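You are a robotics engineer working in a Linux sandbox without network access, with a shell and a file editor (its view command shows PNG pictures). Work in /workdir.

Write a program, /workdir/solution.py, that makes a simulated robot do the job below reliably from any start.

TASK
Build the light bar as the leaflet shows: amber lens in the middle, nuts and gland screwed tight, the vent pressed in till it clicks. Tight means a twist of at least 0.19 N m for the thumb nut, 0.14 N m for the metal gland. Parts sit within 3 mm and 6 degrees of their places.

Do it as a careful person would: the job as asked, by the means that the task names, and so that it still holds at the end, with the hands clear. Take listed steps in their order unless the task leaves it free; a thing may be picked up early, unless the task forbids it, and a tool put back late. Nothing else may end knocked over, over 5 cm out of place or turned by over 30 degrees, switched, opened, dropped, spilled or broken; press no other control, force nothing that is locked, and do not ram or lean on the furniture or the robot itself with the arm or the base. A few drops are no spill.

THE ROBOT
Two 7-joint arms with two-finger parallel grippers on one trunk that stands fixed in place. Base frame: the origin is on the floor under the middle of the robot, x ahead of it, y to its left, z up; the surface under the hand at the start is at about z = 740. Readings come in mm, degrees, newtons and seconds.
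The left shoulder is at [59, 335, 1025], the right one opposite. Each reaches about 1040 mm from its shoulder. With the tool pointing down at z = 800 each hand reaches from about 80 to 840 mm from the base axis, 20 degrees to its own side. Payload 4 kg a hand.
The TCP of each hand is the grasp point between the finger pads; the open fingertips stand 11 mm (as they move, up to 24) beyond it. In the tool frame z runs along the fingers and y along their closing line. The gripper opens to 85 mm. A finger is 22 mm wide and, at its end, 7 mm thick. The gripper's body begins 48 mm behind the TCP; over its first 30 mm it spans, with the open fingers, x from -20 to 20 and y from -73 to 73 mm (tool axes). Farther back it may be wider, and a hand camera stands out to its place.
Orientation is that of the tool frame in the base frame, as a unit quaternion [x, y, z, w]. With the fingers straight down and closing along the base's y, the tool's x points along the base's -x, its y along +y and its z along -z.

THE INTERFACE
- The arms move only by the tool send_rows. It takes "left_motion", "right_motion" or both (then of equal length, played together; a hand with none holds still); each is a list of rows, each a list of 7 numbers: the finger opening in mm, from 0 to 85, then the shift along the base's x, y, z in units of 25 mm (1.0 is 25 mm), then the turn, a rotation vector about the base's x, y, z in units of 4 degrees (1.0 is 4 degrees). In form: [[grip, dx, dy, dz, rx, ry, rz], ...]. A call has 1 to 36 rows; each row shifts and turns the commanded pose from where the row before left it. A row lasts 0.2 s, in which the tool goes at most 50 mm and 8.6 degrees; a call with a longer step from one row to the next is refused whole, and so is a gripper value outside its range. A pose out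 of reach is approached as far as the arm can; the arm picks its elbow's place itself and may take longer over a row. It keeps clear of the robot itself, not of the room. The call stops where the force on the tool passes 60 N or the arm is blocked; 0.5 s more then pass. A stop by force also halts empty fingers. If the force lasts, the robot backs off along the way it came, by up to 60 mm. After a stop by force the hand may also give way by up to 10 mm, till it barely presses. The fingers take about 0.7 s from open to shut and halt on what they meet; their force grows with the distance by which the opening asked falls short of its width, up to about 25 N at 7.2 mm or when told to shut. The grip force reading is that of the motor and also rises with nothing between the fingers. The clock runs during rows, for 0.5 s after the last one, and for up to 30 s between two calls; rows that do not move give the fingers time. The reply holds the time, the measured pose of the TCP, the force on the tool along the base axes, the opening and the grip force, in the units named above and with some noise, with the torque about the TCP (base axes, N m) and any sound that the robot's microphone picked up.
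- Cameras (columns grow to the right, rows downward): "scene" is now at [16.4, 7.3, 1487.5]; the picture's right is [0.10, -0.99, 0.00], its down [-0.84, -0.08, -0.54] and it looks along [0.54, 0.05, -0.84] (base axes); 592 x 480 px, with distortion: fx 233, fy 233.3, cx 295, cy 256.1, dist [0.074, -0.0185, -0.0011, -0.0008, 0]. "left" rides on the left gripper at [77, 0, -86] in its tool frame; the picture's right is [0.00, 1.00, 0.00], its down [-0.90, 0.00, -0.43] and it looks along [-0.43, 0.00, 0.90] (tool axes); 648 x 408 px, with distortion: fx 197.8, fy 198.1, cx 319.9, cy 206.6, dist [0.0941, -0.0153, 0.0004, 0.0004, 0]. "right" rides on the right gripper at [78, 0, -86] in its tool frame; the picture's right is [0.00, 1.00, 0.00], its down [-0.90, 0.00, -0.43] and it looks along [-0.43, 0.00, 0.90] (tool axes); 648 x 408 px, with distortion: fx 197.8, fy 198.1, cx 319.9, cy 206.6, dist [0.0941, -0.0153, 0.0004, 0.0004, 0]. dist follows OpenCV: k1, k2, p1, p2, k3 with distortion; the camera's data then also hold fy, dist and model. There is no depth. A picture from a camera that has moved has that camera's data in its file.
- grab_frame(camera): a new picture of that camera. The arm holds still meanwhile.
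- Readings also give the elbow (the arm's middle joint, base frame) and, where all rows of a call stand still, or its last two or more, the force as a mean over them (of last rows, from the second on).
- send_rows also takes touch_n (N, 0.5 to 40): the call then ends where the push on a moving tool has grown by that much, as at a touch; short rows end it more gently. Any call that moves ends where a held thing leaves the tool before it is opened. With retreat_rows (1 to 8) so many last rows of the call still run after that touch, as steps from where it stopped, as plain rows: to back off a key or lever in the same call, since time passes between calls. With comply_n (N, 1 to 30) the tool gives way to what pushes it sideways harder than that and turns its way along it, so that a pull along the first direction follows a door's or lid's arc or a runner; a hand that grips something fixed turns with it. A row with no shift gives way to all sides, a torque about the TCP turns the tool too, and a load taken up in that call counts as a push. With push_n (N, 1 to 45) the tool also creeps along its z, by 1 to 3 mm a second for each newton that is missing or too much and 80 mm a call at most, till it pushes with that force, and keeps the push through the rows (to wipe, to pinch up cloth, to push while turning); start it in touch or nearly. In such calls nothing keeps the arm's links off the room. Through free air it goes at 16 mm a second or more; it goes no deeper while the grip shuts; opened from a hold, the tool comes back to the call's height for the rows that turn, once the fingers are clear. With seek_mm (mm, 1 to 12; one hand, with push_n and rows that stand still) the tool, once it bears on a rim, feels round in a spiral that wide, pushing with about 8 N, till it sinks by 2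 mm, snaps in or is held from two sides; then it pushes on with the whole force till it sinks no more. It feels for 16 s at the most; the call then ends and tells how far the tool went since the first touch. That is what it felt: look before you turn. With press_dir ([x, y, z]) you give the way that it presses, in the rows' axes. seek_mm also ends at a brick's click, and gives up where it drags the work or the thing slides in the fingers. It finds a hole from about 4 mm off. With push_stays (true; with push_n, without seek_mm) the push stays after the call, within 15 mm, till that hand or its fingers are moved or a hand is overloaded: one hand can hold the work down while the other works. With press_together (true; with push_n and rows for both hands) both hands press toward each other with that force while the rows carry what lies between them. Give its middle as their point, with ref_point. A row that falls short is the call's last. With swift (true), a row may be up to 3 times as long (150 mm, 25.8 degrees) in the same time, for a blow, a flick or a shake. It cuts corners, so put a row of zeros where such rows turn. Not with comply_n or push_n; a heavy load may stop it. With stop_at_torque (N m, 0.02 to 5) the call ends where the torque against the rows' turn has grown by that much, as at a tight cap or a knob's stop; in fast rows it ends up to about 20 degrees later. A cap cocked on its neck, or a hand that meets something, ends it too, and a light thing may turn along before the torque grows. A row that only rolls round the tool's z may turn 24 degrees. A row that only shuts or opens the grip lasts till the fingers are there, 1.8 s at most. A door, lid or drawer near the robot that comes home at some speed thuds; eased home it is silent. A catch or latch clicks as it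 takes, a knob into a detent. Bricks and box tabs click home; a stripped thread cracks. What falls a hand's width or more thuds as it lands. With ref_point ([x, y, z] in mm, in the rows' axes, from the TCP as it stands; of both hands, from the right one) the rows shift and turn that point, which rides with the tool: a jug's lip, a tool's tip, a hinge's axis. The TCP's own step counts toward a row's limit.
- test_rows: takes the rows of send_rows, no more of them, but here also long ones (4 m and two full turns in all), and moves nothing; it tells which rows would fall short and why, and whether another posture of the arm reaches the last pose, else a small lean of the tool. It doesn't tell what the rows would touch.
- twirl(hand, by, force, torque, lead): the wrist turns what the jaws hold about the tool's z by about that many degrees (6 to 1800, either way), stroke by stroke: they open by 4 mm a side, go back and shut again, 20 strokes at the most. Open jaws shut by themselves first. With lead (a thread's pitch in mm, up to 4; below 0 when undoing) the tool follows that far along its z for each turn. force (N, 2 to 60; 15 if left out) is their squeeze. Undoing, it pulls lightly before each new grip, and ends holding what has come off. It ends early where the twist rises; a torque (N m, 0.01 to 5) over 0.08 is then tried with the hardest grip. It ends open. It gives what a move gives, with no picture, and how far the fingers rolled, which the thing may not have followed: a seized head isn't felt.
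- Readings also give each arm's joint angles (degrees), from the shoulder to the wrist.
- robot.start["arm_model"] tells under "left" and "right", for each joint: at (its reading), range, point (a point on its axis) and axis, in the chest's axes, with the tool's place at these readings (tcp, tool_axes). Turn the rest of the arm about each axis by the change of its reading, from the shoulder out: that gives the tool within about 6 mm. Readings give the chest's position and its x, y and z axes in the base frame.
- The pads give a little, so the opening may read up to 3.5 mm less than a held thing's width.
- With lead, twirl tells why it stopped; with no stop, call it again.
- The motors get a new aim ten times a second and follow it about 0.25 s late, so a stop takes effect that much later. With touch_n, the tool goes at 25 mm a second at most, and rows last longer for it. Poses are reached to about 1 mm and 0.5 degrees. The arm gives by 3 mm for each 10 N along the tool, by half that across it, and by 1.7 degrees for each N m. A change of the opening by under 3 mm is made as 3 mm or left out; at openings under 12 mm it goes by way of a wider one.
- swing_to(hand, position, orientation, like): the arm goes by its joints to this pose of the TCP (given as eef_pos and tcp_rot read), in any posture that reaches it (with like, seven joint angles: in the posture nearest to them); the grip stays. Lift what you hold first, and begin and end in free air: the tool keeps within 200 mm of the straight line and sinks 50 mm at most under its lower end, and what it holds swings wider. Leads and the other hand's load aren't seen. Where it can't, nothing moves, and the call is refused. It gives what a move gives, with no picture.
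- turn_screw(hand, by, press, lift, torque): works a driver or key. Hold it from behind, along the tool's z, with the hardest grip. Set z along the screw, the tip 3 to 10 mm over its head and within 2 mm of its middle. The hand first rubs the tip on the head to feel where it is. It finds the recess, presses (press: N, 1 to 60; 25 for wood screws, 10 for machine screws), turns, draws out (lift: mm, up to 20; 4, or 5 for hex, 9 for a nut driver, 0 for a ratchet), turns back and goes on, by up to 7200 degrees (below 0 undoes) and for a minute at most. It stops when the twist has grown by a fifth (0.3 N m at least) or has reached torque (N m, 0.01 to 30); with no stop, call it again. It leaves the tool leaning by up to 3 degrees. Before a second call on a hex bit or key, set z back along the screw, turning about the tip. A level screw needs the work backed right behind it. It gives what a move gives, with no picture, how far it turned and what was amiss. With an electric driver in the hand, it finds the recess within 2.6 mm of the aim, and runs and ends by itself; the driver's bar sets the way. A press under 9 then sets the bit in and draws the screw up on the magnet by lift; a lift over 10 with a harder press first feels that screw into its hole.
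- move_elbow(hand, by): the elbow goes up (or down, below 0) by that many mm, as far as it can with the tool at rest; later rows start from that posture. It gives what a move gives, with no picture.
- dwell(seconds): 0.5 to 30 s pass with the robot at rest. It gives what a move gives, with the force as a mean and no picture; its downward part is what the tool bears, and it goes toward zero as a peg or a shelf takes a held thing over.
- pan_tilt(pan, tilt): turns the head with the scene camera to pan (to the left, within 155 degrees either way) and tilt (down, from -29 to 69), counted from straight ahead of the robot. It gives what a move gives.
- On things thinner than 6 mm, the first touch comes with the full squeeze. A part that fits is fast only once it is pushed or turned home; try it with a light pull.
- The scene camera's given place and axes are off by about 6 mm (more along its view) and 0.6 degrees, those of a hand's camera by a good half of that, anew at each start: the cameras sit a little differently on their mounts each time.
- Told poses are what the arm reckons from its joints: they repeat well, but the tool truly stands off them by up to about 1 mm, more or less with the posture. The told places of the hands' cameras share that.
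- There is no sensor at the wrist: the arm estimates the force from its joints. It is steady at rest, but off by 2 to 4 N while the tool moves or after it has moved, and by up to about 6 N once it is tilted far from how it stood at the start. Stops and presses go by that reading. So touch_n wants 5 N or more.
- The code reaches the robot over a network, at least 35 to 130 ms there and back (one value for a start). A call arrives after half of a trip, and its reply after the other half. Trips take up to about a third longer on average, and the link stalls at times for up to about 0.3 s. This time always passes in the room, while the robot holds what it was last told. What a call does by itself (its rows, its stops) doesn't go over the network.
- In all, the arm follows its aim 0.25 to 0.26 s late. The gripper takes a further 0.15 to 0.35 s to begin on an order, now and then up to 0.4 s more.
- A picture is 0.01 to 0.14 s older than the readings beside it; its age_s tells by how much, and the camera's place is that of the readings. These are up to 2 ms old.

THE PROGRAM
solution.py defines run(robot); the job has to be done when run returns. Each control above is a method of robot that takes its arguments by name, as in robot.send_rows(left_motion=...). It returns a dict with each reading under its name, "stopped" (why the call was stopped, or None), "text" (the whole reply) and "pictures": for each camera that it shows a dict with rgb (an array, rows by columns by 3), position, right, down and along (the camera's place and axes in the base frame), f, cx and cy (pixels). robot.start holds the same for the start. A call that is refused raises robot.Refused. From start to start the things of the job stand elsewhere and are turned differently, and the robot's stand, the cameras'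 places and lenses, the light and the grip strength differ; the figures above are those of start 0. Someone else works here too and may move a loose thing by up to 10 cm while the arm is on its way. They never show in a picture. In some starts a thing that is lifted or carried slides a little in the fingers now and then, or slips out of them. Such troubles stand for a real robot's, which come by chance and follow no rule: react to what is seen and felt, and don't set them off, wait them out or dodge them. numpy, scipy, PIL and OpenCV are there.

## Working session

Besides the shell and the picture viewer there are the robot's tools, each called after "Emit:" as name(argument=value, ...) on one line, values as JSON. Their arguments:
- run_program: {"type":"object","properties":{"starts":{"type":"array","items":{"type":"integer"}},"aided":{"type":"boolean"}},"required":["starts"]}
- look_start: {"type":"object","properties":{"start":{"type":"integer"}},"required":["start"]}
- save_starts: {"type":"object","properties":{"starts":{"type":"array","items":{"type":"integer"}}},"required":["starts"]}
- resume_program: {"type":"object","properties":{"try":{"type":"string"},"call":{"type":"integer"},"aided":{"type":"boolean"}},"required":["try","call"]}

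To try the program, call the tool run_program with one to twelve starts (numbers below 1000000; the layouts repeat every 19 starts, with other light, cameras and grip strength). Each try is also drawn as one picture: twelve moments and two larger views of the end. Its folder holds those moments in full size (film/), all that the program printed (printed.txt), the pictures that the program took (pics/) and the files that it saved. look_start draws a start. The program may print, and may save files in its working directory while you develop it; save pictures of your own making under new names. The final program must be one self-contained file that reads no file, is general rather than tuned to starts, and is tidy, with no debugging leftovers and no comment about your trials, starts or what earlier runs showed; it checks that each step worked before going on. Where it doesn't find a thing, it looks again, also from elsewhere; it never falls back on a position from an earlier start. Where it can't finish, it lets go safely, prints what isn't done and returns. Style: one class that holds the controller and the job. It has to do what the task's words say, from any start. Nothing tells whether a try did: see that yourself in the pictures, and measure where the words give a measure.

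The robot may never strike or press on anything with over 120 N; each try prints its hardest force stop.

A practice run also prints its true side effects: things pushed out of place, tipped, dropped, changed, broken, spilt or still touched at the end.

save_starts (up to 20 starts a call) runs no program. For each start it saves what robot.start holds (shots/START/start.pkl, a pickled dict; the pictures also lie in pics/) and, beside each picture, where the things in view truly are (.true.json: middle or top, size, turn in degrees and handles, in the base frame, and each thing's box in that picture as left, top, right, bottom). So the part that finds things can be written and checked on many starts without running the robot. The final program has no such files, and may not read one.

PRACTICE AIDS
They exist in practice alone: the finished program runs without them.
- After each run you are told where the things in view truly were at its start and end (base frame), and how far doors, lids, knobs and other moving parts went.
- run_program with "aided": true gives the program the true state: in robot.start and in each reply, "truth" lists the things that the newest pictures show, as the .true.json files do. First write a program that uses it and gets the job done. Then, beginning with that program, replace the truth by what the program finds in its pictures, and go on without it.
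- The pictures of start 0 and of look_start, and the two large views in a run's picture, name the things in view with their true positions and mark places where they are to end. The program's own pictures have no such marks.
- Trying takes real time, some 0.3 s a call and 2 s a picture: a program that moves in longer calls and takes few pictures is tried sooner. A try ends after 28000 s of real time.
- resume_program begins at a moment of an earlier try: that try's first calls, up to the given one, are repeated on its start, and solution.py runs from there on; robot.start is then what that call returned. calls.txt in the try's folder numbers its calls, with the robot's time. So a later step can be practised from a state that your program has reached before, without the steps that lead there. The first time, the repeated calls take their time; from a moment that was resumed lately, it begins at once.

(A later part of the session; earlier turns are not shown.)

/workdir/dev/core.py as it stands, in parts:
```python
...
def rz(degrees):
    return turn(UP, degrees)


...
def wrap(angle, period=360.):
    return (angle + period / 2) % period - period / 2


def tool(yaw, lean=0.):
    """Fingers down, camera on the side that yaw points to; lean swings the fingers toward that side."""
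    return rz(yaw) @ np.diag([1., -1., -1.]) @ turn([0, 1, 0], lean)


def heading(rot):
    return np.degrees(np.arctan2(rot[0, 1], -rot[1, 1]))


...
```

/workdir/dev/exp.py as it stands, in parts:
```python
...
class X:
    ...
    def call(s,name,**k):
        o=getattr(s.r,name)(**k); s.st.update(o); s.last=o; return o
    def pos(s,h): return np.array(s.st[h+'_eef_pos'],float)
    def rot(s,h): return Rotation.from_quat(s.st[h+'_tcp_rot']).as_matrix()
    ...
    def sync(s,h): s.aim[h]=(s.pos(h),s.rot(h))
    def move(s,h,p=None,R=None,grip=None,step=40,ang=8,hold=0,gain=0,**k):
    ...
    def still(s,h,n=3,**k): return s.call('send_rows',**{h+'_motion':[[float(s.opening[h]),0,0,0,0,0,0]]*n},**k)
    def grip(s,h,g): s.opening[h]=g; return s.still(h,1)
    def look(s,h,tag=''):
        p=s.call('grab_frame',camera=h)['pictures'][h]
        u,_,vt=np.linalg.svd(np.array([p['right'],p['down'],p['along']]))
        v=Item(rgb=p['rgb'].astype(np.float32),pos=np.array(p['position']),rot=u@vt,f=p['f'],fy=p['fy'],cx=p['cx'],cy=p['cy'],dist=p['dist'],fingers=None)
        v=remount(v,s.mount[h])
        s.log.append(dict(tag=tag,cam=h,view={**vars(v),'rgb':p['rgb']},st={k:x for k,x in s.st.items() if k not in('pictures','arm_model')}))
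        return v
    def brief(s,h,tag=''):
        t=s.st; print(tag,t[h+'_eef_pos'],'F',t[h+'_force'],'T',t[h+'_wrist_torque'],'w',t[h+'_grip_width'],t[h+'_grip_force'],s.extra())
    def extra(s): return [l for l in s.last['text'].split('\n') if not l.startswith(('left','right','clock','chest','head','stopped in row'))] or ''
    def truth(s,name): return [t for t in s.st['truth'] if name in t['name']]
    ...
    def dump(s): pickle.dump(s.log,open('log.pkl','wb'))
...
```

```bash
cd /workdir && ls && ls dev tmp runs && cat dev/core.py
```

```text
dev
pics
runs
shots
solution.py
start0
tmp
dev:
core.py
e1.py
e2.py
e3.py
e4.py
e5.py
e6.py
e7.py
exp.py

runs:
002_start1
003_start0
004_start0
005_start0
006_start0
007_start0
008_start0
009_start0
010_start0
011_start0
012_start0
013_start0
014_start0

tmp:
a.png
b.png
base_left.npy
base_right.npy
c.png
cal1.py
cal_left.npy
cal_right.npy
cam.py
fit.py
lib0.py
m0.png
m18.png
m9.png
meas1.py
meas2.py
meas3.py
meas4.py
meas5.py
mont.py
show.py
from types import SimpleNamespace as Item

import cv2
import numpy as np
from scipy import ndimage
from scipy.optimize import least_squares
from scipy.spatial.transform import Rotation

UP = np.array([0., 0., 1.])
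LENS_AT = np.array([77., 0., -86.])
SHOULDER = {'left': np.array([59., 335., 1025.]), 'right': np.array([59., -335., 1025.])}


def turn(axis, degrees):
    return Rotation.from_rotvec(np.radians(degrees) * np.asarray(axis, float)).as_matrix()


def rz(degrees):
    return turn(UP, degrees)


def spin(vector):
    return Rotation.from_rotvec(np.radians(vector)).as_matrix()


def angles(matrix):
    return np.degrees(Rotation.from_matrix(matrix).as_rotvec())


def wrap(angle, period=360.):
    return (angle + period / 2) % period - period / 2


def tool(yaw, lean=0.):
    """Fingers down, camera on the side that yaw points to; lean swings the fingers toward that side."""
    return rz(yaw) @ np.diag([1., -1., -1.]) @ turn([0, 1, 0], lean)


def heading(rot):
    return np.degrees(np.arctan2(rot[0, 1], -rot[1, 1]))


def tip_reach(opening):
    """How far the fingertips stand beyond the TCP."""
    return np.sqrt(57.15 ** 2 - (opening / 2 - 5) ** 2) - 32.3


def project(view, points):
    points = np.asarray(points, float)
    local = (points - view.pos) @ view.rot.T
    depth = np.maximum(local[..., 2], 1e-3)
    x, y = local[..., 0] / depth, local[..., 1] / depth
    r2 = x * x + y * y
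    hidden = (depth < 1) | (r2 > 3.6)
    k1, k2, p1, p2, k3 = view.dist
    gain = 1 + r2 * (k1 + r2 * (k2 + r2 * k3))
    pixels = np.stack([view.f * (x * gain + 2 * p1 * x * y + p2 * (r2 + 2 * x * x)) + view.cx,
                       view.fy * (y * gain + p1 * (r2 + 2 * y * y) + 2 * p2 * x * y) + view.cy], -1)
    pixels[hidden] = -1e4
    return pixels


def remount(view, error):
    """The view as seen from a camera that is shifted and turned on its mount."""
    return Item(**{**vars(view), 'pos': view.pos + view.rot.T @ error[:3], 'rot': spin(error[3:6]).T @ view.rot})


def ring(radius, z, tint, at=(0, 0), count=None, wall=0):
    """A round edge: tint weighs the colours so that they rise outward; wall is 1 where a wall hangs from its outside."""
    phase = np.linspace(0, 2 * np.pi, count or max(16, int(radius * 3)), endpoint=False)
    out = np.c_[np.cos(phase), np.sin(phase), 0 * phase]
    return Item(points=np.array([*at, z]) + radius * out, normals=out, tint=tint, wall=wall)


def frame(length, width, z, tint, corner=3., step=2., wall=0, at=(0, 0)):
    """A rectangular edge, like ring."""
    points, normals = [], []
    for axis, (half, side) in enumerate(((length / 2, width / 2), (width / 2, length / 2))):
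        along = np.linspace(corner - side, side - corner, max(3, int(2 * (side - corner) / step)))
        for sign in (1, -1):
            out = np.eye(3)[axis] * sign
            points.append(np.array([*at, z]) + half * out + along[:, None] * np.eye(3)[1 - axis])
            normals.append(np.tile(out, (len(along), 1)))
    return Item(points=np.vstack(points), normals=np.vstack(normals), tint=tint, wall=wall)


def find_edges(view, edge, pos, rot, reach, least=3.):
    """Looks across a model edge for the colour step that belongs to it."""
    points, normals = edge.points @ rot.T + pos, edge.normals @ rot.T
    pixels = project(view, points)
    along = project(view, points + .1 * np.cross(rot[:, 2], normals)) - pixels
    across = along[:, ::-1] * [1, -1] / (np.linalg.norm(along, axis=1, keepdims=True) + 1e-12)
    across *= np.sign(np.sum((project(view, points + .1 * normals) - pixels) * across, 1))[:, None]
    steps = np.arange(-reach - 2, reach + 2.01, .25)
    where = (pixels[:, None] + across[:, None] * steps[None, :, None]).astype(np.float32)
    colours = cv2.remap(view.rgb, where[..., 0], where[..., 1], cv2.INTER_CUBIC, borderMode=cv2.BORDER_REPLICATE)
    slopes = ndimage.gaussian_filter1d(ndimage.uniform_filter1d(colours, 1, axis=0), 3., axis=1, order=1, mode='nearest') * 4
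    slope = np.linalg.norm(slopes, axis=2) / 1.7 if edge.tint is None else slopes @ np.array(edge.tint, float)
    best = np.argmax(slope[:, 8:-8], 1) + 8
    before, peak, after = (slope[np.arange(len(best)), best + k] for k in (-1, 0, 1))
    shift = steps[best] + .125 * np.clip((before - after) / np.minimum(before - 2 * peak + after, -1e-9), -2, 2)
    seen = np.all((pixels > 5) & (pixels < np.array(view.rgb.shape[1::-1]) - 6), 1)
    seen &= np.sum((view.pos - points) * normals, 1) * edge.wall < 6
    if view.fingers is not None:
        spot = np.clip(pixels, 0, np.array(view.rgb.shape[1::-1]) - 1).astype(int)
        seen &= ~view.fingers[spot[:, 1], spot[:, 0]]
    good = seen & (peak > least) & (peak >= np.maximum(before, after))
    return Item(view=view, points=edge.points[good], pixels=(pixels + across * shift[:, None])[good],
                across=across[good], tried=seen.sum())


def misfit(found, pos, rot, view=None):
    return np.sum((project(view or found.view, found.points @ rot.T + pos) - found.pixels) * found.across, 1)


def fit(views, model, pos, rot, slack, reaches=(4, 2, 1.5), least=3.):
    """Fits a model's edges to the views. slack: how far it may stand from pos and rot, along and about its own axes."""
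    slack, pos, x = np.array(slack, float), np.array(pos, float), np.zeros(6)

    def pose(x):
        return pos + rot @ x[:3], rot @ spin(x[3:])

    for reach in reaches:
        found = [find_edges(view, edge, *pose(x), reach, least) for view in views for edge in model]

        def errors(x):
            place = pose(x)
            return np.concatenate([misfit(f, *place) for f in found] + [x / slack])

        answer = least_squares(errors, x, loss='cauchy', f_scale=max(.5, reach / 4), max_nfev=25, xtol=1e-4, ftol=1e-4)
        x = answer.x
    hits = np.sum(np.abs(answer.fun[:-6]) < .8)
    pos, rot = pose(x)
    return Item(pos=pos, rot=rot, yaw=np.degrees(np.arctan2(rot[1, 0], rot[0, 0])), hits=hits,
                share=hits / max(1, sum(f.tried for f in found)))


def rectify(view, middle, rot, size, res):
    """The picture as it lies on the plane through middle that is spanned by rot's first two axes."""
    a, b = ((np.arange(int(s / res)) - (int(s / res) - 1) / 2) * res for s in size)
    points = np.asarray(middle) + a[None, :, None] * rot[:, 0] + b[:, None, None] * rot[:, 1]
    where = project(view, points).astype(np.float32)
    image = cv2.remap(view.rgb, where[..., 0], where[..., 1], cv2.INTER_LINEAR)
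    free = np.ones(view.rgb.shape[:2], np.uint8) if view.fingers is None else (~view.fingers).astype(np.uint8)
    valid = cv2.remap(free, where[..., 0], where[..., 1], cv2.INTER_NEAREST) > 0
    return image, valid, points


RED, BLUE, GREEN = np.array([1., -1, 0]), np.array([0., 0, 1]), np.array([0., 1, 0])
STUDS = [(a * 124.85, b * 28.) for a in (1, -1) for b in (1, -1)]
MODEL = {
    'gasket': [frame(281.7, 84., 4, -RED, 8, 4, 1), frame(193.2, 49.4, 4, RED, 3, 4, -1)]
    + [ring(3.05, 4, RED, at) for at in STUDS],
    'module': [frame(38.1, 38.1, 9.2, -BLUE, 4, 2, 1), ring(9.9, 9.2, BLUE)]
    + [ring(1.9, 9.2, BLUE, (a, a)) for a in (14, -14)],
    'driver': [frame(31.3, 20.3, 22.4, (-1, 0, 0), 2, 1.5), frame(35.6, 26.6, 22, (1, 0, -1), 3, 2, 1)],
    'flood': [ring(19., 14.3, -BLUE, wall=1)],
    'amber': [ring(19., 14.3, (-1, 0, 1), wall=1)],
    'cup': [ring(19., 24.8, None, wall=1)],
    'nut': [ring(12., 18.8, GREEN, wall=1)],
    'vent': [ring(9.6, 16., (-1, 0, 1), count=40, wall=1)],
    'hood': [frame(281.7, 84., 5, GREEN, 8, 4, 1)] + [ring(3.1, 5, GREEN, at) for at in STUDS],
}
```

```bash
cd /workdir && cat dev/exp.py && cat dev/e7.py && cat tmp/show.py && ls runs/014_start0 runs/014_start0/film && tail -20 runs/014_start0/calls.txt && cat runs/014_start0/printed.txt
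```

```text
import pickle
class X:
    def __init__(s,robot):
        s.r=robot; s.st=dict(robot.start); s.log=[]
        s.opening={h:min(85.,s.st[h+'_grip_width']) for h in SHOULDER}
        s.aim={h:(s.pos(h),s.rot(h)) for h in SHOULDER}
        s.mount={'left':np.array([3.06,.56,-1.76,-.21,.32,.03]),'right':np.array([-.94,5.54,1.91,.17,.09,-.04])}
    def call(s,name,**k):
        o=getattr(s.r,name)(**k); s.st.update(o); s.last=o; return o
    def pos(s,h): return np.array(s.st[h+'_eef_pos'],float)
    def rot(s,h): return Rotation.from_quat(s.st[h+'_tcp_rot']).as_matrix()
    def az(s,h,p): return np.degrees(np.arctan2(p[1]-SHOULDER[h][1],p[0]-SHOULDER[h][0]))
    def sync(s,h): s.aim[h]=(s.pos(h),s.rot(h))
    def move(s,h,p=None,R=None,grip=None,step=40,ang=8,hold=0,gain=0,**k):
        if grip is not None: s.opening[h]=grip
        p0,R0=s.aim[h]
        p=p0 if p is None else np.array(p,float); R=R0 if R is None else R
        p0=p0+gain*(s.pos(h)-p0); R0=spin(gain*angles(s.rot(h)@R0.T))@R0
        dy=wrap(heading(R)-heading(R0))
        j=s.st[h+'_joint angles'][6]*(-1 if h=='left' else 1)+dy-(s.az(h,p)-s.az(h,p0))
        if abs(j)>185: dy-=360*np.sign(j)
        w=angles(rz(-dy)@R@R0.T); d=p-p0
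        n=int(max(1,np.ceil(np.linalg.norm(d)/step),np.ceil((np.linalg.norm(w)+abs(dy))/ang)))
        Rs=[rz(dy*i/n)@spin(w*i/n) for i in range(n+1)]
        g=float(s.opening[h])
        rows=[[g,*map(float,d/n/25),*map(float,angles(Rs[i+1]@Rs[i].T)/4)] for i in range(n)]+[[g,0,0,0,0,0,0]]*hold
        s.aim[h]=(p,R)
        for i in range(0,len(rows),36):
            o=s.call('send_rows',**{h+'_motion':rows[i:i+36]},**k)
            if o['stopped']:
                if 'as much as was asked' not in o['stopped']: print('STOP',o['stopped'])
                s.sync(h); break
        return o
    def err(s,h): return np.r_[s.pos(h)-s.aim[h][0],angles(s.rot(h)@s.aim[h][1].T)].round(2)
    def still(s,h,n=3,**k): return s.call('send_rows',**{h+'_motion':[[float(s.opening[h]),0,0,0,0,0,0]]*n},**k)
    def grip(s,h,g): s.opening[h]=g; return s.still(h,1)
    def look(s,h,tag=''):
        p=s.call('grab_frame',camera=h)['pictures'][h]
        u,_,vt=np.linalg.svd(np.array([p['right'],p['down'],p['along']]))
        v=Item(rgb=p['rgb'].astype(np.float32),pos=np.array(p['position']),rot=u@vt,f=p['f'],fy=p['fy'],cx=p['cx'],cy=p['cy'],dist=p['dist'],fingers=None)
        v=remount(v,s.mount[h])
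        s.log.append(dict(tag=tag,cam=h,view={**vars(v),'rgb':p['rgb']},st={k:x for k,x in s.st.items() if k not in('pictures','arm_model')}))
        return v
    def brief(s,h,tag=''):
        t=s.st; print(tag,t[h+'_eef_pos'],'F',t[h+'_force'],'T',t[h+'_wrist_torque'],'w',t[h+'_grip_width'],t[h+'_grip_force'],s.extra())
    def extra(s): return [l for l in s.last['text'].split('\n') if not l.startswith(('left','right','clock','chest','head','stopped in row'))] or ''
    def truth(s,name): return [t for t in s.st['truth'] if name in t['name']]
    def tr(s,name): print('   truth',[(t['centre'],t['yaw'],t['tilt']) for t in s.truth(name)])
    def dump(s): pickle.dump(s.log,open('log.pkl','wb'))
np.set_printoptions(suppress=True,linewidth=170,precision=2)
def run(robot):
    b=X(robot); h='right'; T=739.1
    B=np.array([540.68,14.66,763.0]); by=-91.6
    try:
        b.move(h,b.pos(h)+[0,0,70]); b.move(h,[600,-275,880],tool(0),grip=40); b.look(h)
        t=min(b.truth('nut'),key=lambda t:abs(t['centre'][0]-677)); c=np.array([*t['centre'][:2],T]); R=tool(0)
        b.move(h,c+[-77,0,130],R,grip=40); b.move(h,c+[-77,0,75],R,hold=1)
        f=fit([b.look(h,'nut above')],MODEL['nut'],c,np.eye(3),[5,5,.01,.01,.01,.01]); print('nut',f.pos,f.share)
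        g=f.pos+[0,0,8+24.3]; b.move(h,g+[0,0,30]); b.move(h,g+[0,0,3],gain=1); b.move(h,g,gain=.7); b.grip(h,14); b.brief(h,'grip')
        rel=b.rot(h).T@(f.pos-b.pos(h)); b.move(h,g+[0,0,80])
        f=fit([b.look(h,'nut held')],MODEL['nut'],b.pos(h)+b.rot(h)@rel,np.eye(3),[5,5,.01,.01,.01,.01]); print('nut',rel,b.rot(h).T@(f.pos-b.pos(h)),f.share)
        rel=b.rot(h).T@(f.pos-b.pos(h))*[1,1,1]-[.5,0,0]
        tgt=B+rz(by)@[-31.2+124.85,-28,14.6]; R=tool(-90)
        b.move(h,tgt+[0,0,45]-R@rel,R); b.move(h,tgt+[0,0,6]-R@rel,R,gain=1,hold=1); b.look(h,'nut over'); f0=b.st[h+'_force'][2]
        for z in np.arange(4.5,-9,-1.5):
            b.move(h,tgt+[0,0,z]-R@rel,R,gain=.5 if z>0 else 0,hold=2)
            print('  z',round(z,1),b.err(h),b.st[h+'_force'],b.extra())
            if b.st[h+'_force'][2]-f0>5: break
        b.look(h,'nut down'); b.tr('nut')
        for i in range(2):
            o=b.call('twirl',hand=h,by=720,force=15,torque=.25,lead=1.); b.brief(h,'twirl'); print(b.st[h+'_joint angles'],heading(b.rot(h)))
            b.look(h,'twirled'); b.tr('nut'); b.tr('base')
    finally: b.dump()
import pickle,sys,numpy as np,cv2
L=pickle.load(open(sys.argv[1]+'/log.pkl','rb'))
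I=[int(a) for a in sys.argv[2:]] or range(len(L))
ims=[]
for i in I:
    im=np.ascontiguousarray(L[i]['view']['rgb'][::-1,::-1,::-1]).astype(np.uint8); cv2.putText(im,f"{i} {L[i]['tag']}",(5,20),0,.6,(0,255,0),2); ims.append(im)
n=3 if len(ims)>4 or len(ims)==3 else min(2,len(ims))
while len(ims)%n: ims.append(0*ims[0])
cv2.imwrite('/workdir/tmp/a.png',np.vstack([np.hstack(ims[j:j+n]) for j in range(0,len(ims),n)]))
runs/014_start0:
calls.txt
film
film.png
log.pkl
pics
printed.txt
solution.py

runs/014_start0/film:
00_372s.png
01_372s.png
02_392s.png
03_392s.png
04_392s.png
05_415s.png
06_415s.png
07_483s.png
08_483s.png
09_483s.png
10_485s.png
11_485s.png
380 418.3 s send_rows
381 419.2 s send_rows
382 420.0 s send_rows
383 421.3 s send_rows
384 422.2 s send_rows
385 422.3 s grab_frame
386 425.3 s send_rows
387 426.2 s send_rows
388 426.3 s grab_frame
389 427.4 s send_rows
390 428.6 s send_rows
391 429.7 s send_rows
392 430.9 s send_rows
393 432.0 s send_rows
394 433.2 s send_rows
395 433.2 s grab_frame
396 482.7 s twirl
397 482.7 s grab_frame
398 484.8 s twirl
399 484.9 s grab_frame
nut [ 675.47 -274.78  739.1 ] 0.7777777777777778
grip [675.1, -274.8, 771.3] F [0.4, -0.5, 1.2] T [0.34, -0.11, -0.06] w 24.8 23.4 
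nut [ 0.43  0.17 32.2 ] [ 1.22 -0.37 32.2 ] 0.9047619047619048
  z 4.5 [ 0.39 -0.15 -0.1  -0.    0.16 -0.16] [-0.2, -0.8, 1.0] 
  z 3.0 [ 0.39 -0.15  0.3  -0.    0.16 -0.16] [0.4, -0.3, -0.3] 
  z 1.5 [ 0.69 -0.35 -0.1  -0.    0.16 -0.16] [0.5, -0.3, -0.2] 
  z 0.0 [ 0.09 -0.15 -0.2  -0.08  0.24 -0.16] [1.7, -3.1, -1.4] 
  z -1.5 [ 0.09 -0.05  1.3  -0.08  0.24 -0.16] [0.1, -3.9, 1.7] 
  z -3.0 [ 0.09 -0.05  2.8  -0.08  0.24 -0.16] [-0.9, -4.8, 5.3] 
   truth [([510.0, -79.0, 787.0], 172.0, 0), ([717.0, -226.0, 749.0], -122.0, 0), ([317.0, -128.0, 749.0], 158.0, 0), ([375.0, -266.0, 749.0], 116.0, 0)]
twirl [507.3, -75.1, 817.4] F [-0.9, 0.4, -0.2] T [-0.03, -0.31, -0.08] w 0.0 20.8 ['fingers rolled: 72.0', 'strokes: 2', 'stopped: the grip shut on nothing']
[29.6, 42.0, 0.9, 89.9, -1.7, 48.2, -15.5] 12.285546885836707
   truth [([506.0, -53.0, 787.0], 123.0, 0), ([717.0, -226.0, 749.0], -122.0, 0), ([317.0, -128.0, 749.0], 158.0, 0)]
   truth [([541.0, 39.0, 759.0], -94.0, 0)]
twirl [507.3, -75.1, 817.4] F [-0.9, 0.4, -0.1] T [-0.05, -0.32, -0.07] w 0.0 20.1 ['fingers rolled: 0.0', 'strokes: 0', 'stopped: the jaws are shut, and hold nothing']
[29.6, 42.0, 0.9, 89.9, -1.7, 48.2, -15.5] 12.285860814439333
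   truth [([506.0, -53.0, 787.0], 123.0, 0), ([717.0, -226.0, 749.0], -122.0, 0), ([317.0, -128.0, 749.0], 158.0, 0)]
   truth [([541.0, 39.0, 759.0], -94.0, 0)]
```

View /workdir/runs/014_start0/film.png

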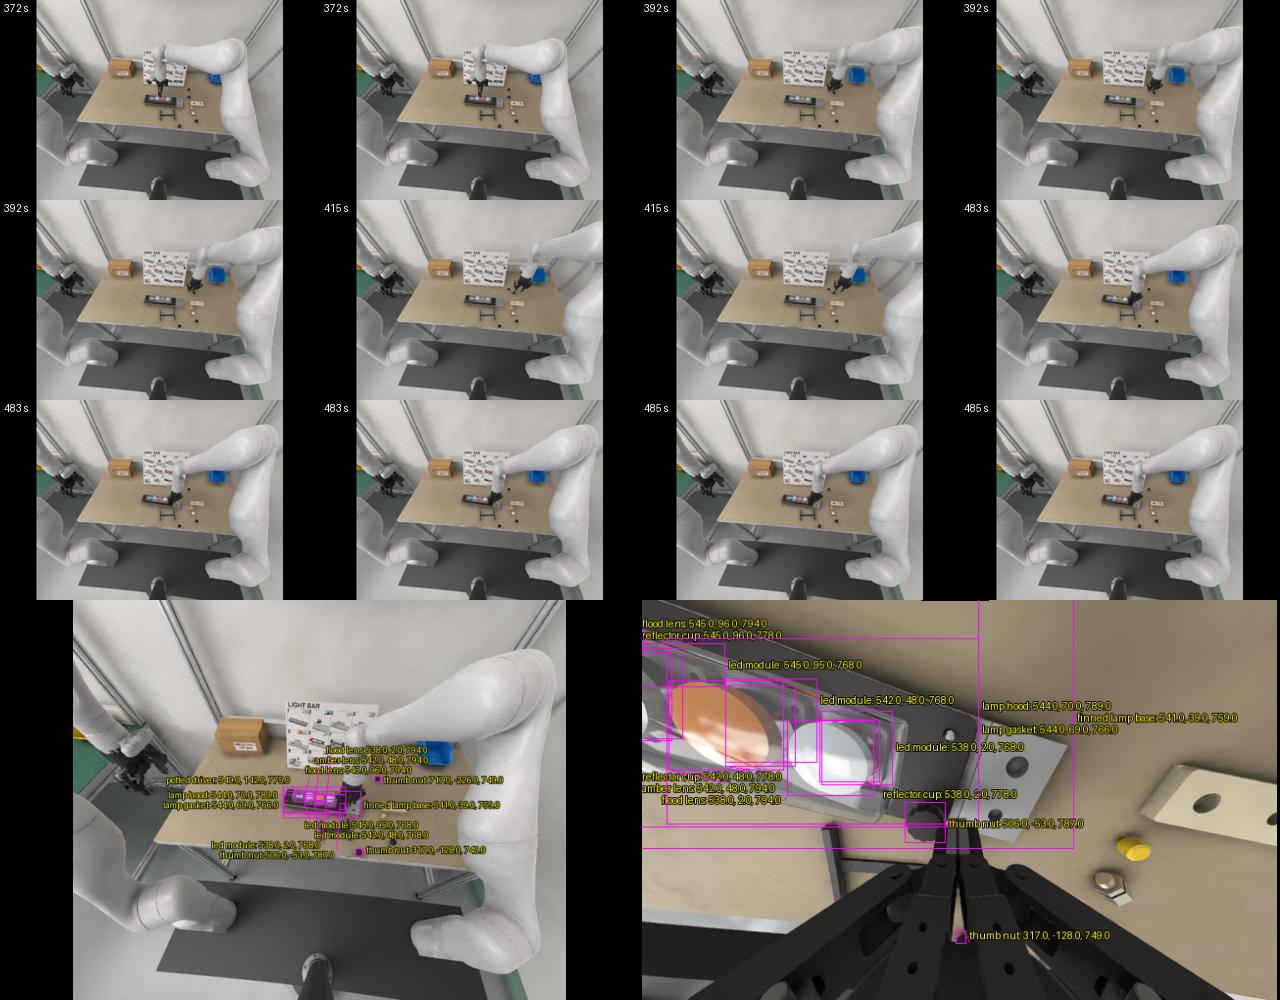

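```bash
cd /workdir && python3 tmp/show.py runs/014_start0 2 3 4 5 && ls start0/pics start0 pics
```

```text
pics:

start0:
pics

start0/pics:
000_left.json
000_left.png
000_right.json
000_right.png
000_scene.json
000_scene.png
```

View /workdir/tmp/a.png

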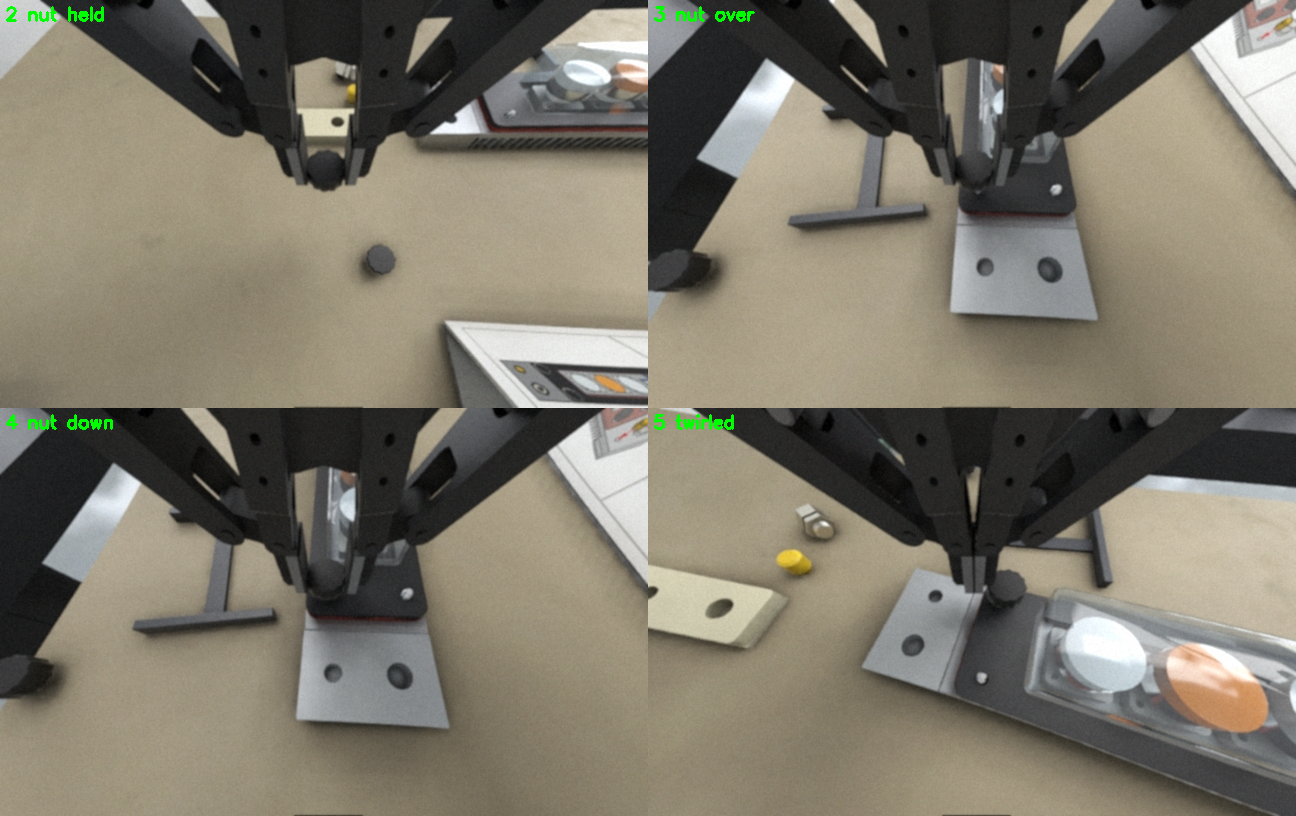

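```bash
cd /workdir && cat > dev/e8.py <<'EOF'
def run(robot):
    b=X(robot); h='right'; by=-91.6
    try:
        p=b.pos(h); b.opening[h]=14
        b.brief(h,'start')
        def roll(yaw,dz=0,grip=None,**k):
            p0,R0=b.aim[h]; dy=wrap(yaw-heading(R0)); n=int(np.ceil(abs(dy)/k.pop('ang',20)))
            rows=[[float(b.opening[h]),0,0,dz/n/25,0,0,dy/n/4]]*n
            b.aim[h]=(p0+[0,0,dz],rz(dy)@R0)
            o=b.call('send_rows',**{h+'_motion':rows},**k)
            if o['stopped']: print('STOP',o['stopped']); b.sync(h)
        b.aim[h]=(p-[0,0,1.5],b.rot(h))
        roll(by-55,ang=10); b.brief(h,'first')
        for i in range(30):
            b.grip(h,33); roll(by+15); b.still(h,2); t0=b.st[h+'_wrist_torque'][2]; f0=b.st[h+'_force']; b.grip(h,14)
            w=b.st[h+'_grip_width']
            roll(by-55,dz=-.2,ang=15,stop_at_torque=.1); stop=b.last['stopped']; b.still(h,2)
            b.look(h,'s%d'%i); t=min(b.truth('nut'),key=lambda t:abs(t['centre'][0]-510)); B=b.truth('base')
            print(i,round(b.st['clock']),'nut',t['centre'],t['yaw'],t['tilt'],'base',[(x['centre'],x['yaw']) for x in B],'w',w,'F',f0,b.st[h+'_force'],'T',t0,b.st[h+'_wrist_torque'][2],b.pos(h),round(heading(b.rot(h)),1),b.extra())
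            if stop: break
    finally: b.dump()
EOF
cat dev/core.py dev/exp.py dev/e8.py > solution.py
```

```text
(no output)
```

Emit:
resume_program(try="014_start0", call=395, aided=true)

```text
start 0: the program crashed; ended at 433 s after 0 calls; force stops 0; side effects: lb nut0 is still touched; picture: runs/015_start0/film.png
truly, at the start (base frame, mm): finned lamp base middle [542.0, 15.0, 759.0], turned -92.0 degrees; potted driver middle [710.0, 231.0, 751.0], turned 23.0 degrees; led module middle [573.0, 434.0, 744.0], turned -170.0 degrees; reflector cup middle [637.0, 341.0, 752.0], turned -138.0 degrees; flood lens middle [558.0, 344.0, 749.0], turned -5.0 degrees; led module middle [475.0, 490.0, 744.0], turned 105.0 degrees; reflector cup middle [445.0, 236.0, 752.0], turned 176.0 degrees; amber lens middle [398.0, 379.0, 749.0], turned -50.0 degrees; led module middle [360.0, 303.0, 744.0], turned -23.0 degrees; reflector cup middle [636.0, 168.0, 752.0], turned -6.0 degrees; flood lens middle [642.0, 231.0, 749.0], turned 12.0 degrees; lamp gasket middle [411.0, -29.0, 754.0], turned -84.0 degrees; lamp hood middle [686.0, -15.0, 761.0], turned -90.0 degrees; thumb nut middle [618.0, -224.0, 749.0], turned -94.0 degrees; thumb nut middle [717.0, -226.0, 749.0], turned -122.0 degrees; thumb nut middle [317.0, -128.0, 749.0], turned 158.0 degrees
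truly, at the end (base frame, mm): finned lamp base middle [541.0, 15.0, 759.0], turned -92.0 degrees; potted driver middle [544.0, 118.0, 775.0], turned 88.0 degrees; led module middle [542.0, 71.0, 768.0], turned -92.0 degrees; flood lens middle [542.0, 72.0, 794.0], turned -98.0 degrees; led module middle [541.0, 24.0, 768.0], turned 88.0 degrees; reflector cup middle [541.0, 24.0, 778.0], turned 83.0 degrees; amber lens middle [541.0, 24.0, 794.0], turned -144.0 degrees; led module middle [539.0, -22.0, 768.0], turned -92.0 degrees; reflector cup middle [539.0, -22.0, 778.0], turned -14.0 degrees; flood lens middle [539.0, -22.0, 794.0], turned 7.0 degrees; lamp gasket middle [542.0, 45.0, 766.0], turned -92.0 degrees; lamp hood middle [541.0, 45.0, 789.0], turned -92.0 degrees; thumb nut middle [510.0, -79.0, 787.0], turned 172.0 degrees; thumb nut middle [717.0, -226.0, 749.0], turned -122.0 degrees; thumb nut middle [317.0, -128.0, 749.0], turned 158.0 degrees; thumb nut middle [375.0, -266.0, 749.0], turned 116.0 degrees
Traceback (most recent call last):
  File "solution.py", line 218, in run
    b.brief(h,'start')
    ~~~~~~~^^^^^^^^^^^
  File "solution.py", line 208, in brief
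    t=s.st; print(tag,t[h+'_eef_pos'],'F',t[h+'_force'],'T',t[h+'_wrist_torque'],'w',t[h+'_grip_width'],t[h+'_grip_force'],s.extra())
                                                                                                                           ~~~~~~~^^
  File "solution.py", line 209, in extra
    def extra(s): return [l for l in s.last['text'].split('\n') if not l.startswith(('left','right','clock','chest','head','stopped in row'))] or ''
                                     ^^^^^^
AttributeError: 'X' object has no attribute 'last'
```

```bash
cd /workdir && sed -i 's/s.r=robot; s.st=dict(robot.start); s.log=\[\]/s.r=robot; s.st=dict(robot.start); s.log=[]; s.last={"text":"left","stopped":None}/' dev/exp.py && cat dev/core.py dev/exp.py dev/e8.py > solution.py
```

```text
(no output)
```

Emit:
resume_program(try="014_start0", call=395, aided=true)

```text
start 0: the program ran to its end; ended at 442 s after 8 calls; force stops 0; side effects: lb nut0 is still touched; picture: runs/016_start0/film.png
truly, at the start (base frame, mm): finned lamp base middle [542.0, 15.0, 759.0], turned -92.0 degrees; potted driver middle [710.0, 231.0, 751.0], turned 23.0 degrees; led module middle [573.0, 434.0, 744.0], turned -170.0 degrees; reflector cup middle [637.0, 341.0, 752.0], turned -138.0 degrees; flood lens middle [558.0, 344.0, 749.0], turned -5.0 degrees; led module middle [475.0, 490.0, 744.0], turned 105.0 degrees; reflector cup middle [445.0, 236.0, 752.0], turned 176.0 degrees; amber lens middle [398.0, 379.0, 749.0], turned -50.0 degrees; led module middle [360.0, 303.0, 744.0], turned -23.0 degrees; reflector cup middle [636.0, 168.0, 752.0], turned -6.0 degrees; flood lens middle [642.0, 231.0, 749.0], turned 12.0 degrees; lamp gasket middle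 [411.0, -29.0, 754.0], turned -84.0 degrees; lamp hood middle [686.0, -15.0, 761.0], turned -90.0 degrees; thumb nut middle [618.0, -224.0, 749.0], turned -94.0 degrees; thumb nut middle [717.0, -226.0, 749.0], turned -122.0 degrees; thumb nut middle [317.0, -128.0, 749.0], turned 158.0 degrees
truly, at the end (base frame, mm): finned lamp base middle [541.0, 15.0, 759.0], turned -92.0 degrees; potted driver middle [544.0, 118.0, 775.0], turned 88.0 degrees; led module middle [542.0, 71.0, 768.0], turned -92.0 degrees; flood lens middle [542.0, 72.0, 794.0], turned -98.0 degrees; led module middle [541.0, 24.0, 768.0], turned 88.0 degrees; reflector cup middle [541.0, 24.0, 778.0], turned 83.0 degrees; amber lens middle [541.0, 25.0, 794.0], turned -144.0 degrees; led module middle [539.0, -22.0, 768.0], turned -92.0 degrees; reflector cup middle [539.0, -22.0, 778.0], turned -14.0 degrees; flood lens middle [539.0, -22.0, 794.0], turned 7.0 degrees; lamp gasket middle [542.0, 45.0, 766.0], turned -92.0 degrees; lamp hood middle [541.0, 46.0, 789.0], turned -92.0 degrees; thumb nut middle [510.0, -79.0, 787.0], turned 86.0 degrees; thumb nut middle [717.0, -226.0, 749.0], turned -122.0 degrees; thumb nut middle [317.0, -128.0, 749.0], turned 158.0 degrees; thumb nut middle [375.0, -266.0, 749.0], turned 116.0 degrees
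start [509.7, -77.6, 809.7] F [-1.0, -4.4, 5.2] T [0.23, -0.21, 0.04] w 24.8 24.3 
first [510.8, -78.2, 809.5] F [0.5, -3.5, 5.5] T [0.4, -0.27, -0.05] w 24.8 23.4 
STOP stopped in row 3 (right hand): the torque grew by the amount asked; the commanded pose is now the measured one
0 442 nut [510.0, -79.0, 787.0] 86.0 0 base [([541.0, 15.0, 759.0], -92.0)] w 24.3 F [0.0, -0.6, -2.5] [0.0, -1.8, -0.1] T -0.14 -0.15 [509.9 -77.4 806.6] -106.0 ['taken']
```

```bash
cd /workdir && sed -i 's/stop_at_torque=.1)/stop_at_torque=.3)/; s/b.aim\[h\]=(p-\[0,0,1.5\],b.rot(h))/b.aim[h]=(p-[0,0,1.5],b.rot(h))/' dev/e8.py && sed -i "s/roll(by-55,ang=10); b.brief(h,'first')/roll(by-55,ang=10); b.brief(h,'first'); b.grip(h,33); b.sync(h); b.move(h,[510.2,-78.2,812.5],b.rot(h))/" dev/e8.py && cat dev/core.py dev/exp.py dev/e8.py > solution.py
```

```text
(no output)
```

Emit:
resume_program(try="014_start0", call=395, aided=true)

```text
start 0: the program ran to its end; ended at 512 s after 73 calls; force stops 0; side effects: lb nut0 is still touched; picture: runs/017_start0/film.png
truly, at the start (base frame, mm): finned lamp base middle [542.0, 15.0, 759.0], turned -92.0 degrees; potted driver middle [710.0, 231.0, 751.0], turned 23.0 degrees; led module middle [573.0, 434.0, 744.0], turned -170.0 degrees; reflector cup middle [637.0, 341.0, 752.0], turned -138.0 degrees; flood lens middle [558.0, 344.0, 749.0], turned -5.0 degrees; led module middle [475.0, 490.0, 744.0], turned 105.0 degrees; reflector cup middle [445.0, 236.0, 752.0], turned 176.0 degrees; amber lens middle [398.0, 379.0, 749.0], turned -50.0 degrees; led module middle [360.0, 303.0, 744.0], turned -23.0 degrees; reflector cup middle [636.0, 168.0, 752.0], turned -6.0 degrees; flood lens middle [642.0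, 231.0, 749.0], turned 12.0 degrees; lamp gasket middle [411.0, -29.0, 754.0], turned -84.0 degrees; lamp hood middle [686.0, -15.0, 761.0], turned -90.0 degrees; thumb nut middle [618.0, -224.0, 749.0], turned -94.0 degrees; thumb nut middle [717.0, -226.0, 749.0], turned -122.0 degrees; thumb nut middle [317.0, -128.0, 749.0], turned 158.0 degrees
truly, at the end (base frame, mm): finned lamp base middle [540.0, 15.0, 759.0], turned -92.0 degrees; potted driver middle [544.0, 118.0, 775.0], turned 88.0 degrees; led module middle [542.0, 72.0, 768.0], turned -92.0 degrees; flood lens middle [542.0, 72.0, 794.0], turned -98.0 degrees; led module middle [540.0, 24.0, 768.0], turned 88.0 degrees; reflector cup middle [540.0, 24.0, 778.0], turned 83.0 degrees; amber lens middle [540.0, 25.0, 794.0], turned -144.0 degrees; led module middle [539.0, -22.0, 768.0], turned -92.0 degrees; reflector cup middle [538.0, -22.0, 778.0], turned -14.0 degrees; flood lens middle [538.0, -22.0, 794.0], turned 6.0 degrees; lamp gasket middle [541.0, 45.0, 766.0], turned -92.0 degrees; lamp hood middle [541.0, 46.0, 789.0], turned -92.0 degrees; thumb nut middle [509.0, -78.0, 785.0], turned 160.0 degrees; thumb nut middle [717.0, -226.0, 749.0], turned -122.0 degrees; thumb nut middle [317.0, -128.0, 749.0], turned 158.0 degrees; thumb nut middle [375.0, -266.0, 749.0], turned 116.0 degrees
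start [509.7, -77.6, 809.7] F [-1.0, -4.4, 5.2] T [0.23, -0.21, 0.04] w 24.8 24.3 
first [510.8, -78.2, 809.5] F [0.7, -3.4, 4.2] T [0.34, -0.22, -0.05] w 24.8 23.4 
0 444 nut [510.0, -78.0, 787.0] 45.0 0 base [([541.0, 15.0, 759.0], -92.0)] w 24.3 F [0.9, -1.1, -0.9] [2.6, -2.2, -1.3] T -0.1 -0.21 [510.2 -78.  810. ] -147.1 ['taken']
1 452 nut [509.0, -78.0, 787.0] -25.0 0 base [([541.0, 15.0, 759.0], -92.0)] w 24.8 F [-1.3, -0.5, -0.1] [2.1, -3.0, -2.0] T 0.01 -0.12 [510.2 -77.9 809.7] -147.1 ['taken']
2 460 nut [509.0, -78.0, 787.0] -95.0 0 base [([541.0, 15.0, 759.0], -92.0)] w 24.8 F [-1.1, -0.4, -0.5] [2.9, -2.3, -1.3] T -0.19 -0.08 [509.9 -78.  809.9] -146.9 ['taken']
3 467 nut [509.0, -78.0, 786.0] -165.0 0 base [([541.0, 15.0, 759.0], -92.0)] w 24.3 F [-2.2, -1.4, -1.6] [0.8, -1.9, -0.3] T -0.08 -0.2 [509.6 -78.2 810.1] -146.8 ['taken']
4 474 nut [509.0, -78.0, 786.0] 124.0 0 base [([540.0, 15.0, 759.0], -92.0)] w 24.8 F [0.2, 0.2, -0.5] [0.6, -2.0, 0.0] T -0.09 0.0 [509.7 -78.  809.5] -147.0 ['taken']
5 482 nut [509.0, -78.0, 786.0] 54.0 0 base [([540.0, 15.0, 759.0], -92.0)] w 24.8 F [-0.6, -0.8, -0.3] [1.0, -1.4, -0.8] T -0.16 -0.24 [509.9 -77.8 809.6] -147.0 ['taken']
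6 490 nut [509.0, -78.0, 786.0] -16.0 0 base [([540.0, 15.0, 759.0], -92.0)] w 24.3 F [-0.2, -0.6, -2.7] [0.4, -3.4, -0.7] T -0.05 -0.15 [509.4 -78.1 810. ] -146.8 ['taken']
7 497 nut [509.0, -78.0, 786.0] -86.0 0 base [([540.0, 15.0, 759.0], -92.0)] w 24.8 F [0.2, -2.3, -1.2] [-0.2, -3.5, -0.4] T 0.03 0.0 [509.5 -78.1 809.6] -146.9 ['taken']
8 504 nut [509.0, -78.0, 785.0] -157.0 0 base [([540.0, 15.0, 759.0], -92.0)] w 24.3 F [0.8, -0.3, 1.3] [-0.2, -3.4, -1.3] T 0.06 -0.1 [509.5 -78.  809.7] -147.0 ['taken']
STOP stopped in row 4 (right hand): the torque grew by the amount asked; the commanded pose is now the measured one
9 512 nut [509.0, -78.0, 785.0] 160.0 0 base [([540.0, 15.0, 759.0], -92.0)] w 24.3 F [0.0, -0.9, -0.2] [0.0, -1.2, 0.9] T -0.26 0.1 [508.8 -78.  810.1] -119.3 ['taken']
```

```bash
cd /workdir && tail -3 runs/017_start0/calls.txt && cat > dev/e9.py <<'EOF'
def run(robot):
    b=X(robot); h='right'; by=-91.6
    try:
        def roll(yaw,dz=0,grip=None,**k):
            p0,R0=b.aim[h]; dy=wrap(yaw-heading(R0)); n=int(np.ceil(abs(dy)/k.pop('ang',20)))
            rows=[[float(b.opening[h]),0,0,dz/n/25,0,0,dy/n/4]]*n
            b.aim[h]=(p0+[0,0,dz],rz(dy)@R0)
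            o=b.call('send_rows',**{h+'_motion':rows},**k)
            if o['stopped']: print('STOP',o['stopped']); b.sync(h)
        n=0
        for i in range(26):
            b.grip(h,33); roll(by+15); b.move(h,[509.3,-78,809.3],tool(by+15),gain=1)
            o=b.call('twirl',hand=h,by=70,force=15,torque=.25,lead=1.); ex=b.extra(); b.sync(h); b.opening[h]=b.st[h+'_grip_width']
            b.look(h,'s%d'%i); t=min(b.truth('nut'),key=lambda t:abs(t['centre'][0]-510)); B=b.truth('base')
            print(i,round(b.st['clock']),'nut',t['centre'],t['yaw'],t['tilt'],'base',[(x['centre'],x['yaw']) for x in B],'w',b.st[h+'_grip_width'],b.st[h+'_force'],'T',b.st[h+'_wrist_torque'][2],b.pos(h),round(heading(b.rot(h)),1),ex)
            if o['stopped']: n+=1
            if n>2: break
    finally: b.dump()
EOF
cat dev/core.py dev/exp.py dev/e9.py > solution.py
```

```text
466 510.8 s send_rows
467 511.8 s send_rows
468 511.8 s grab_frame
```

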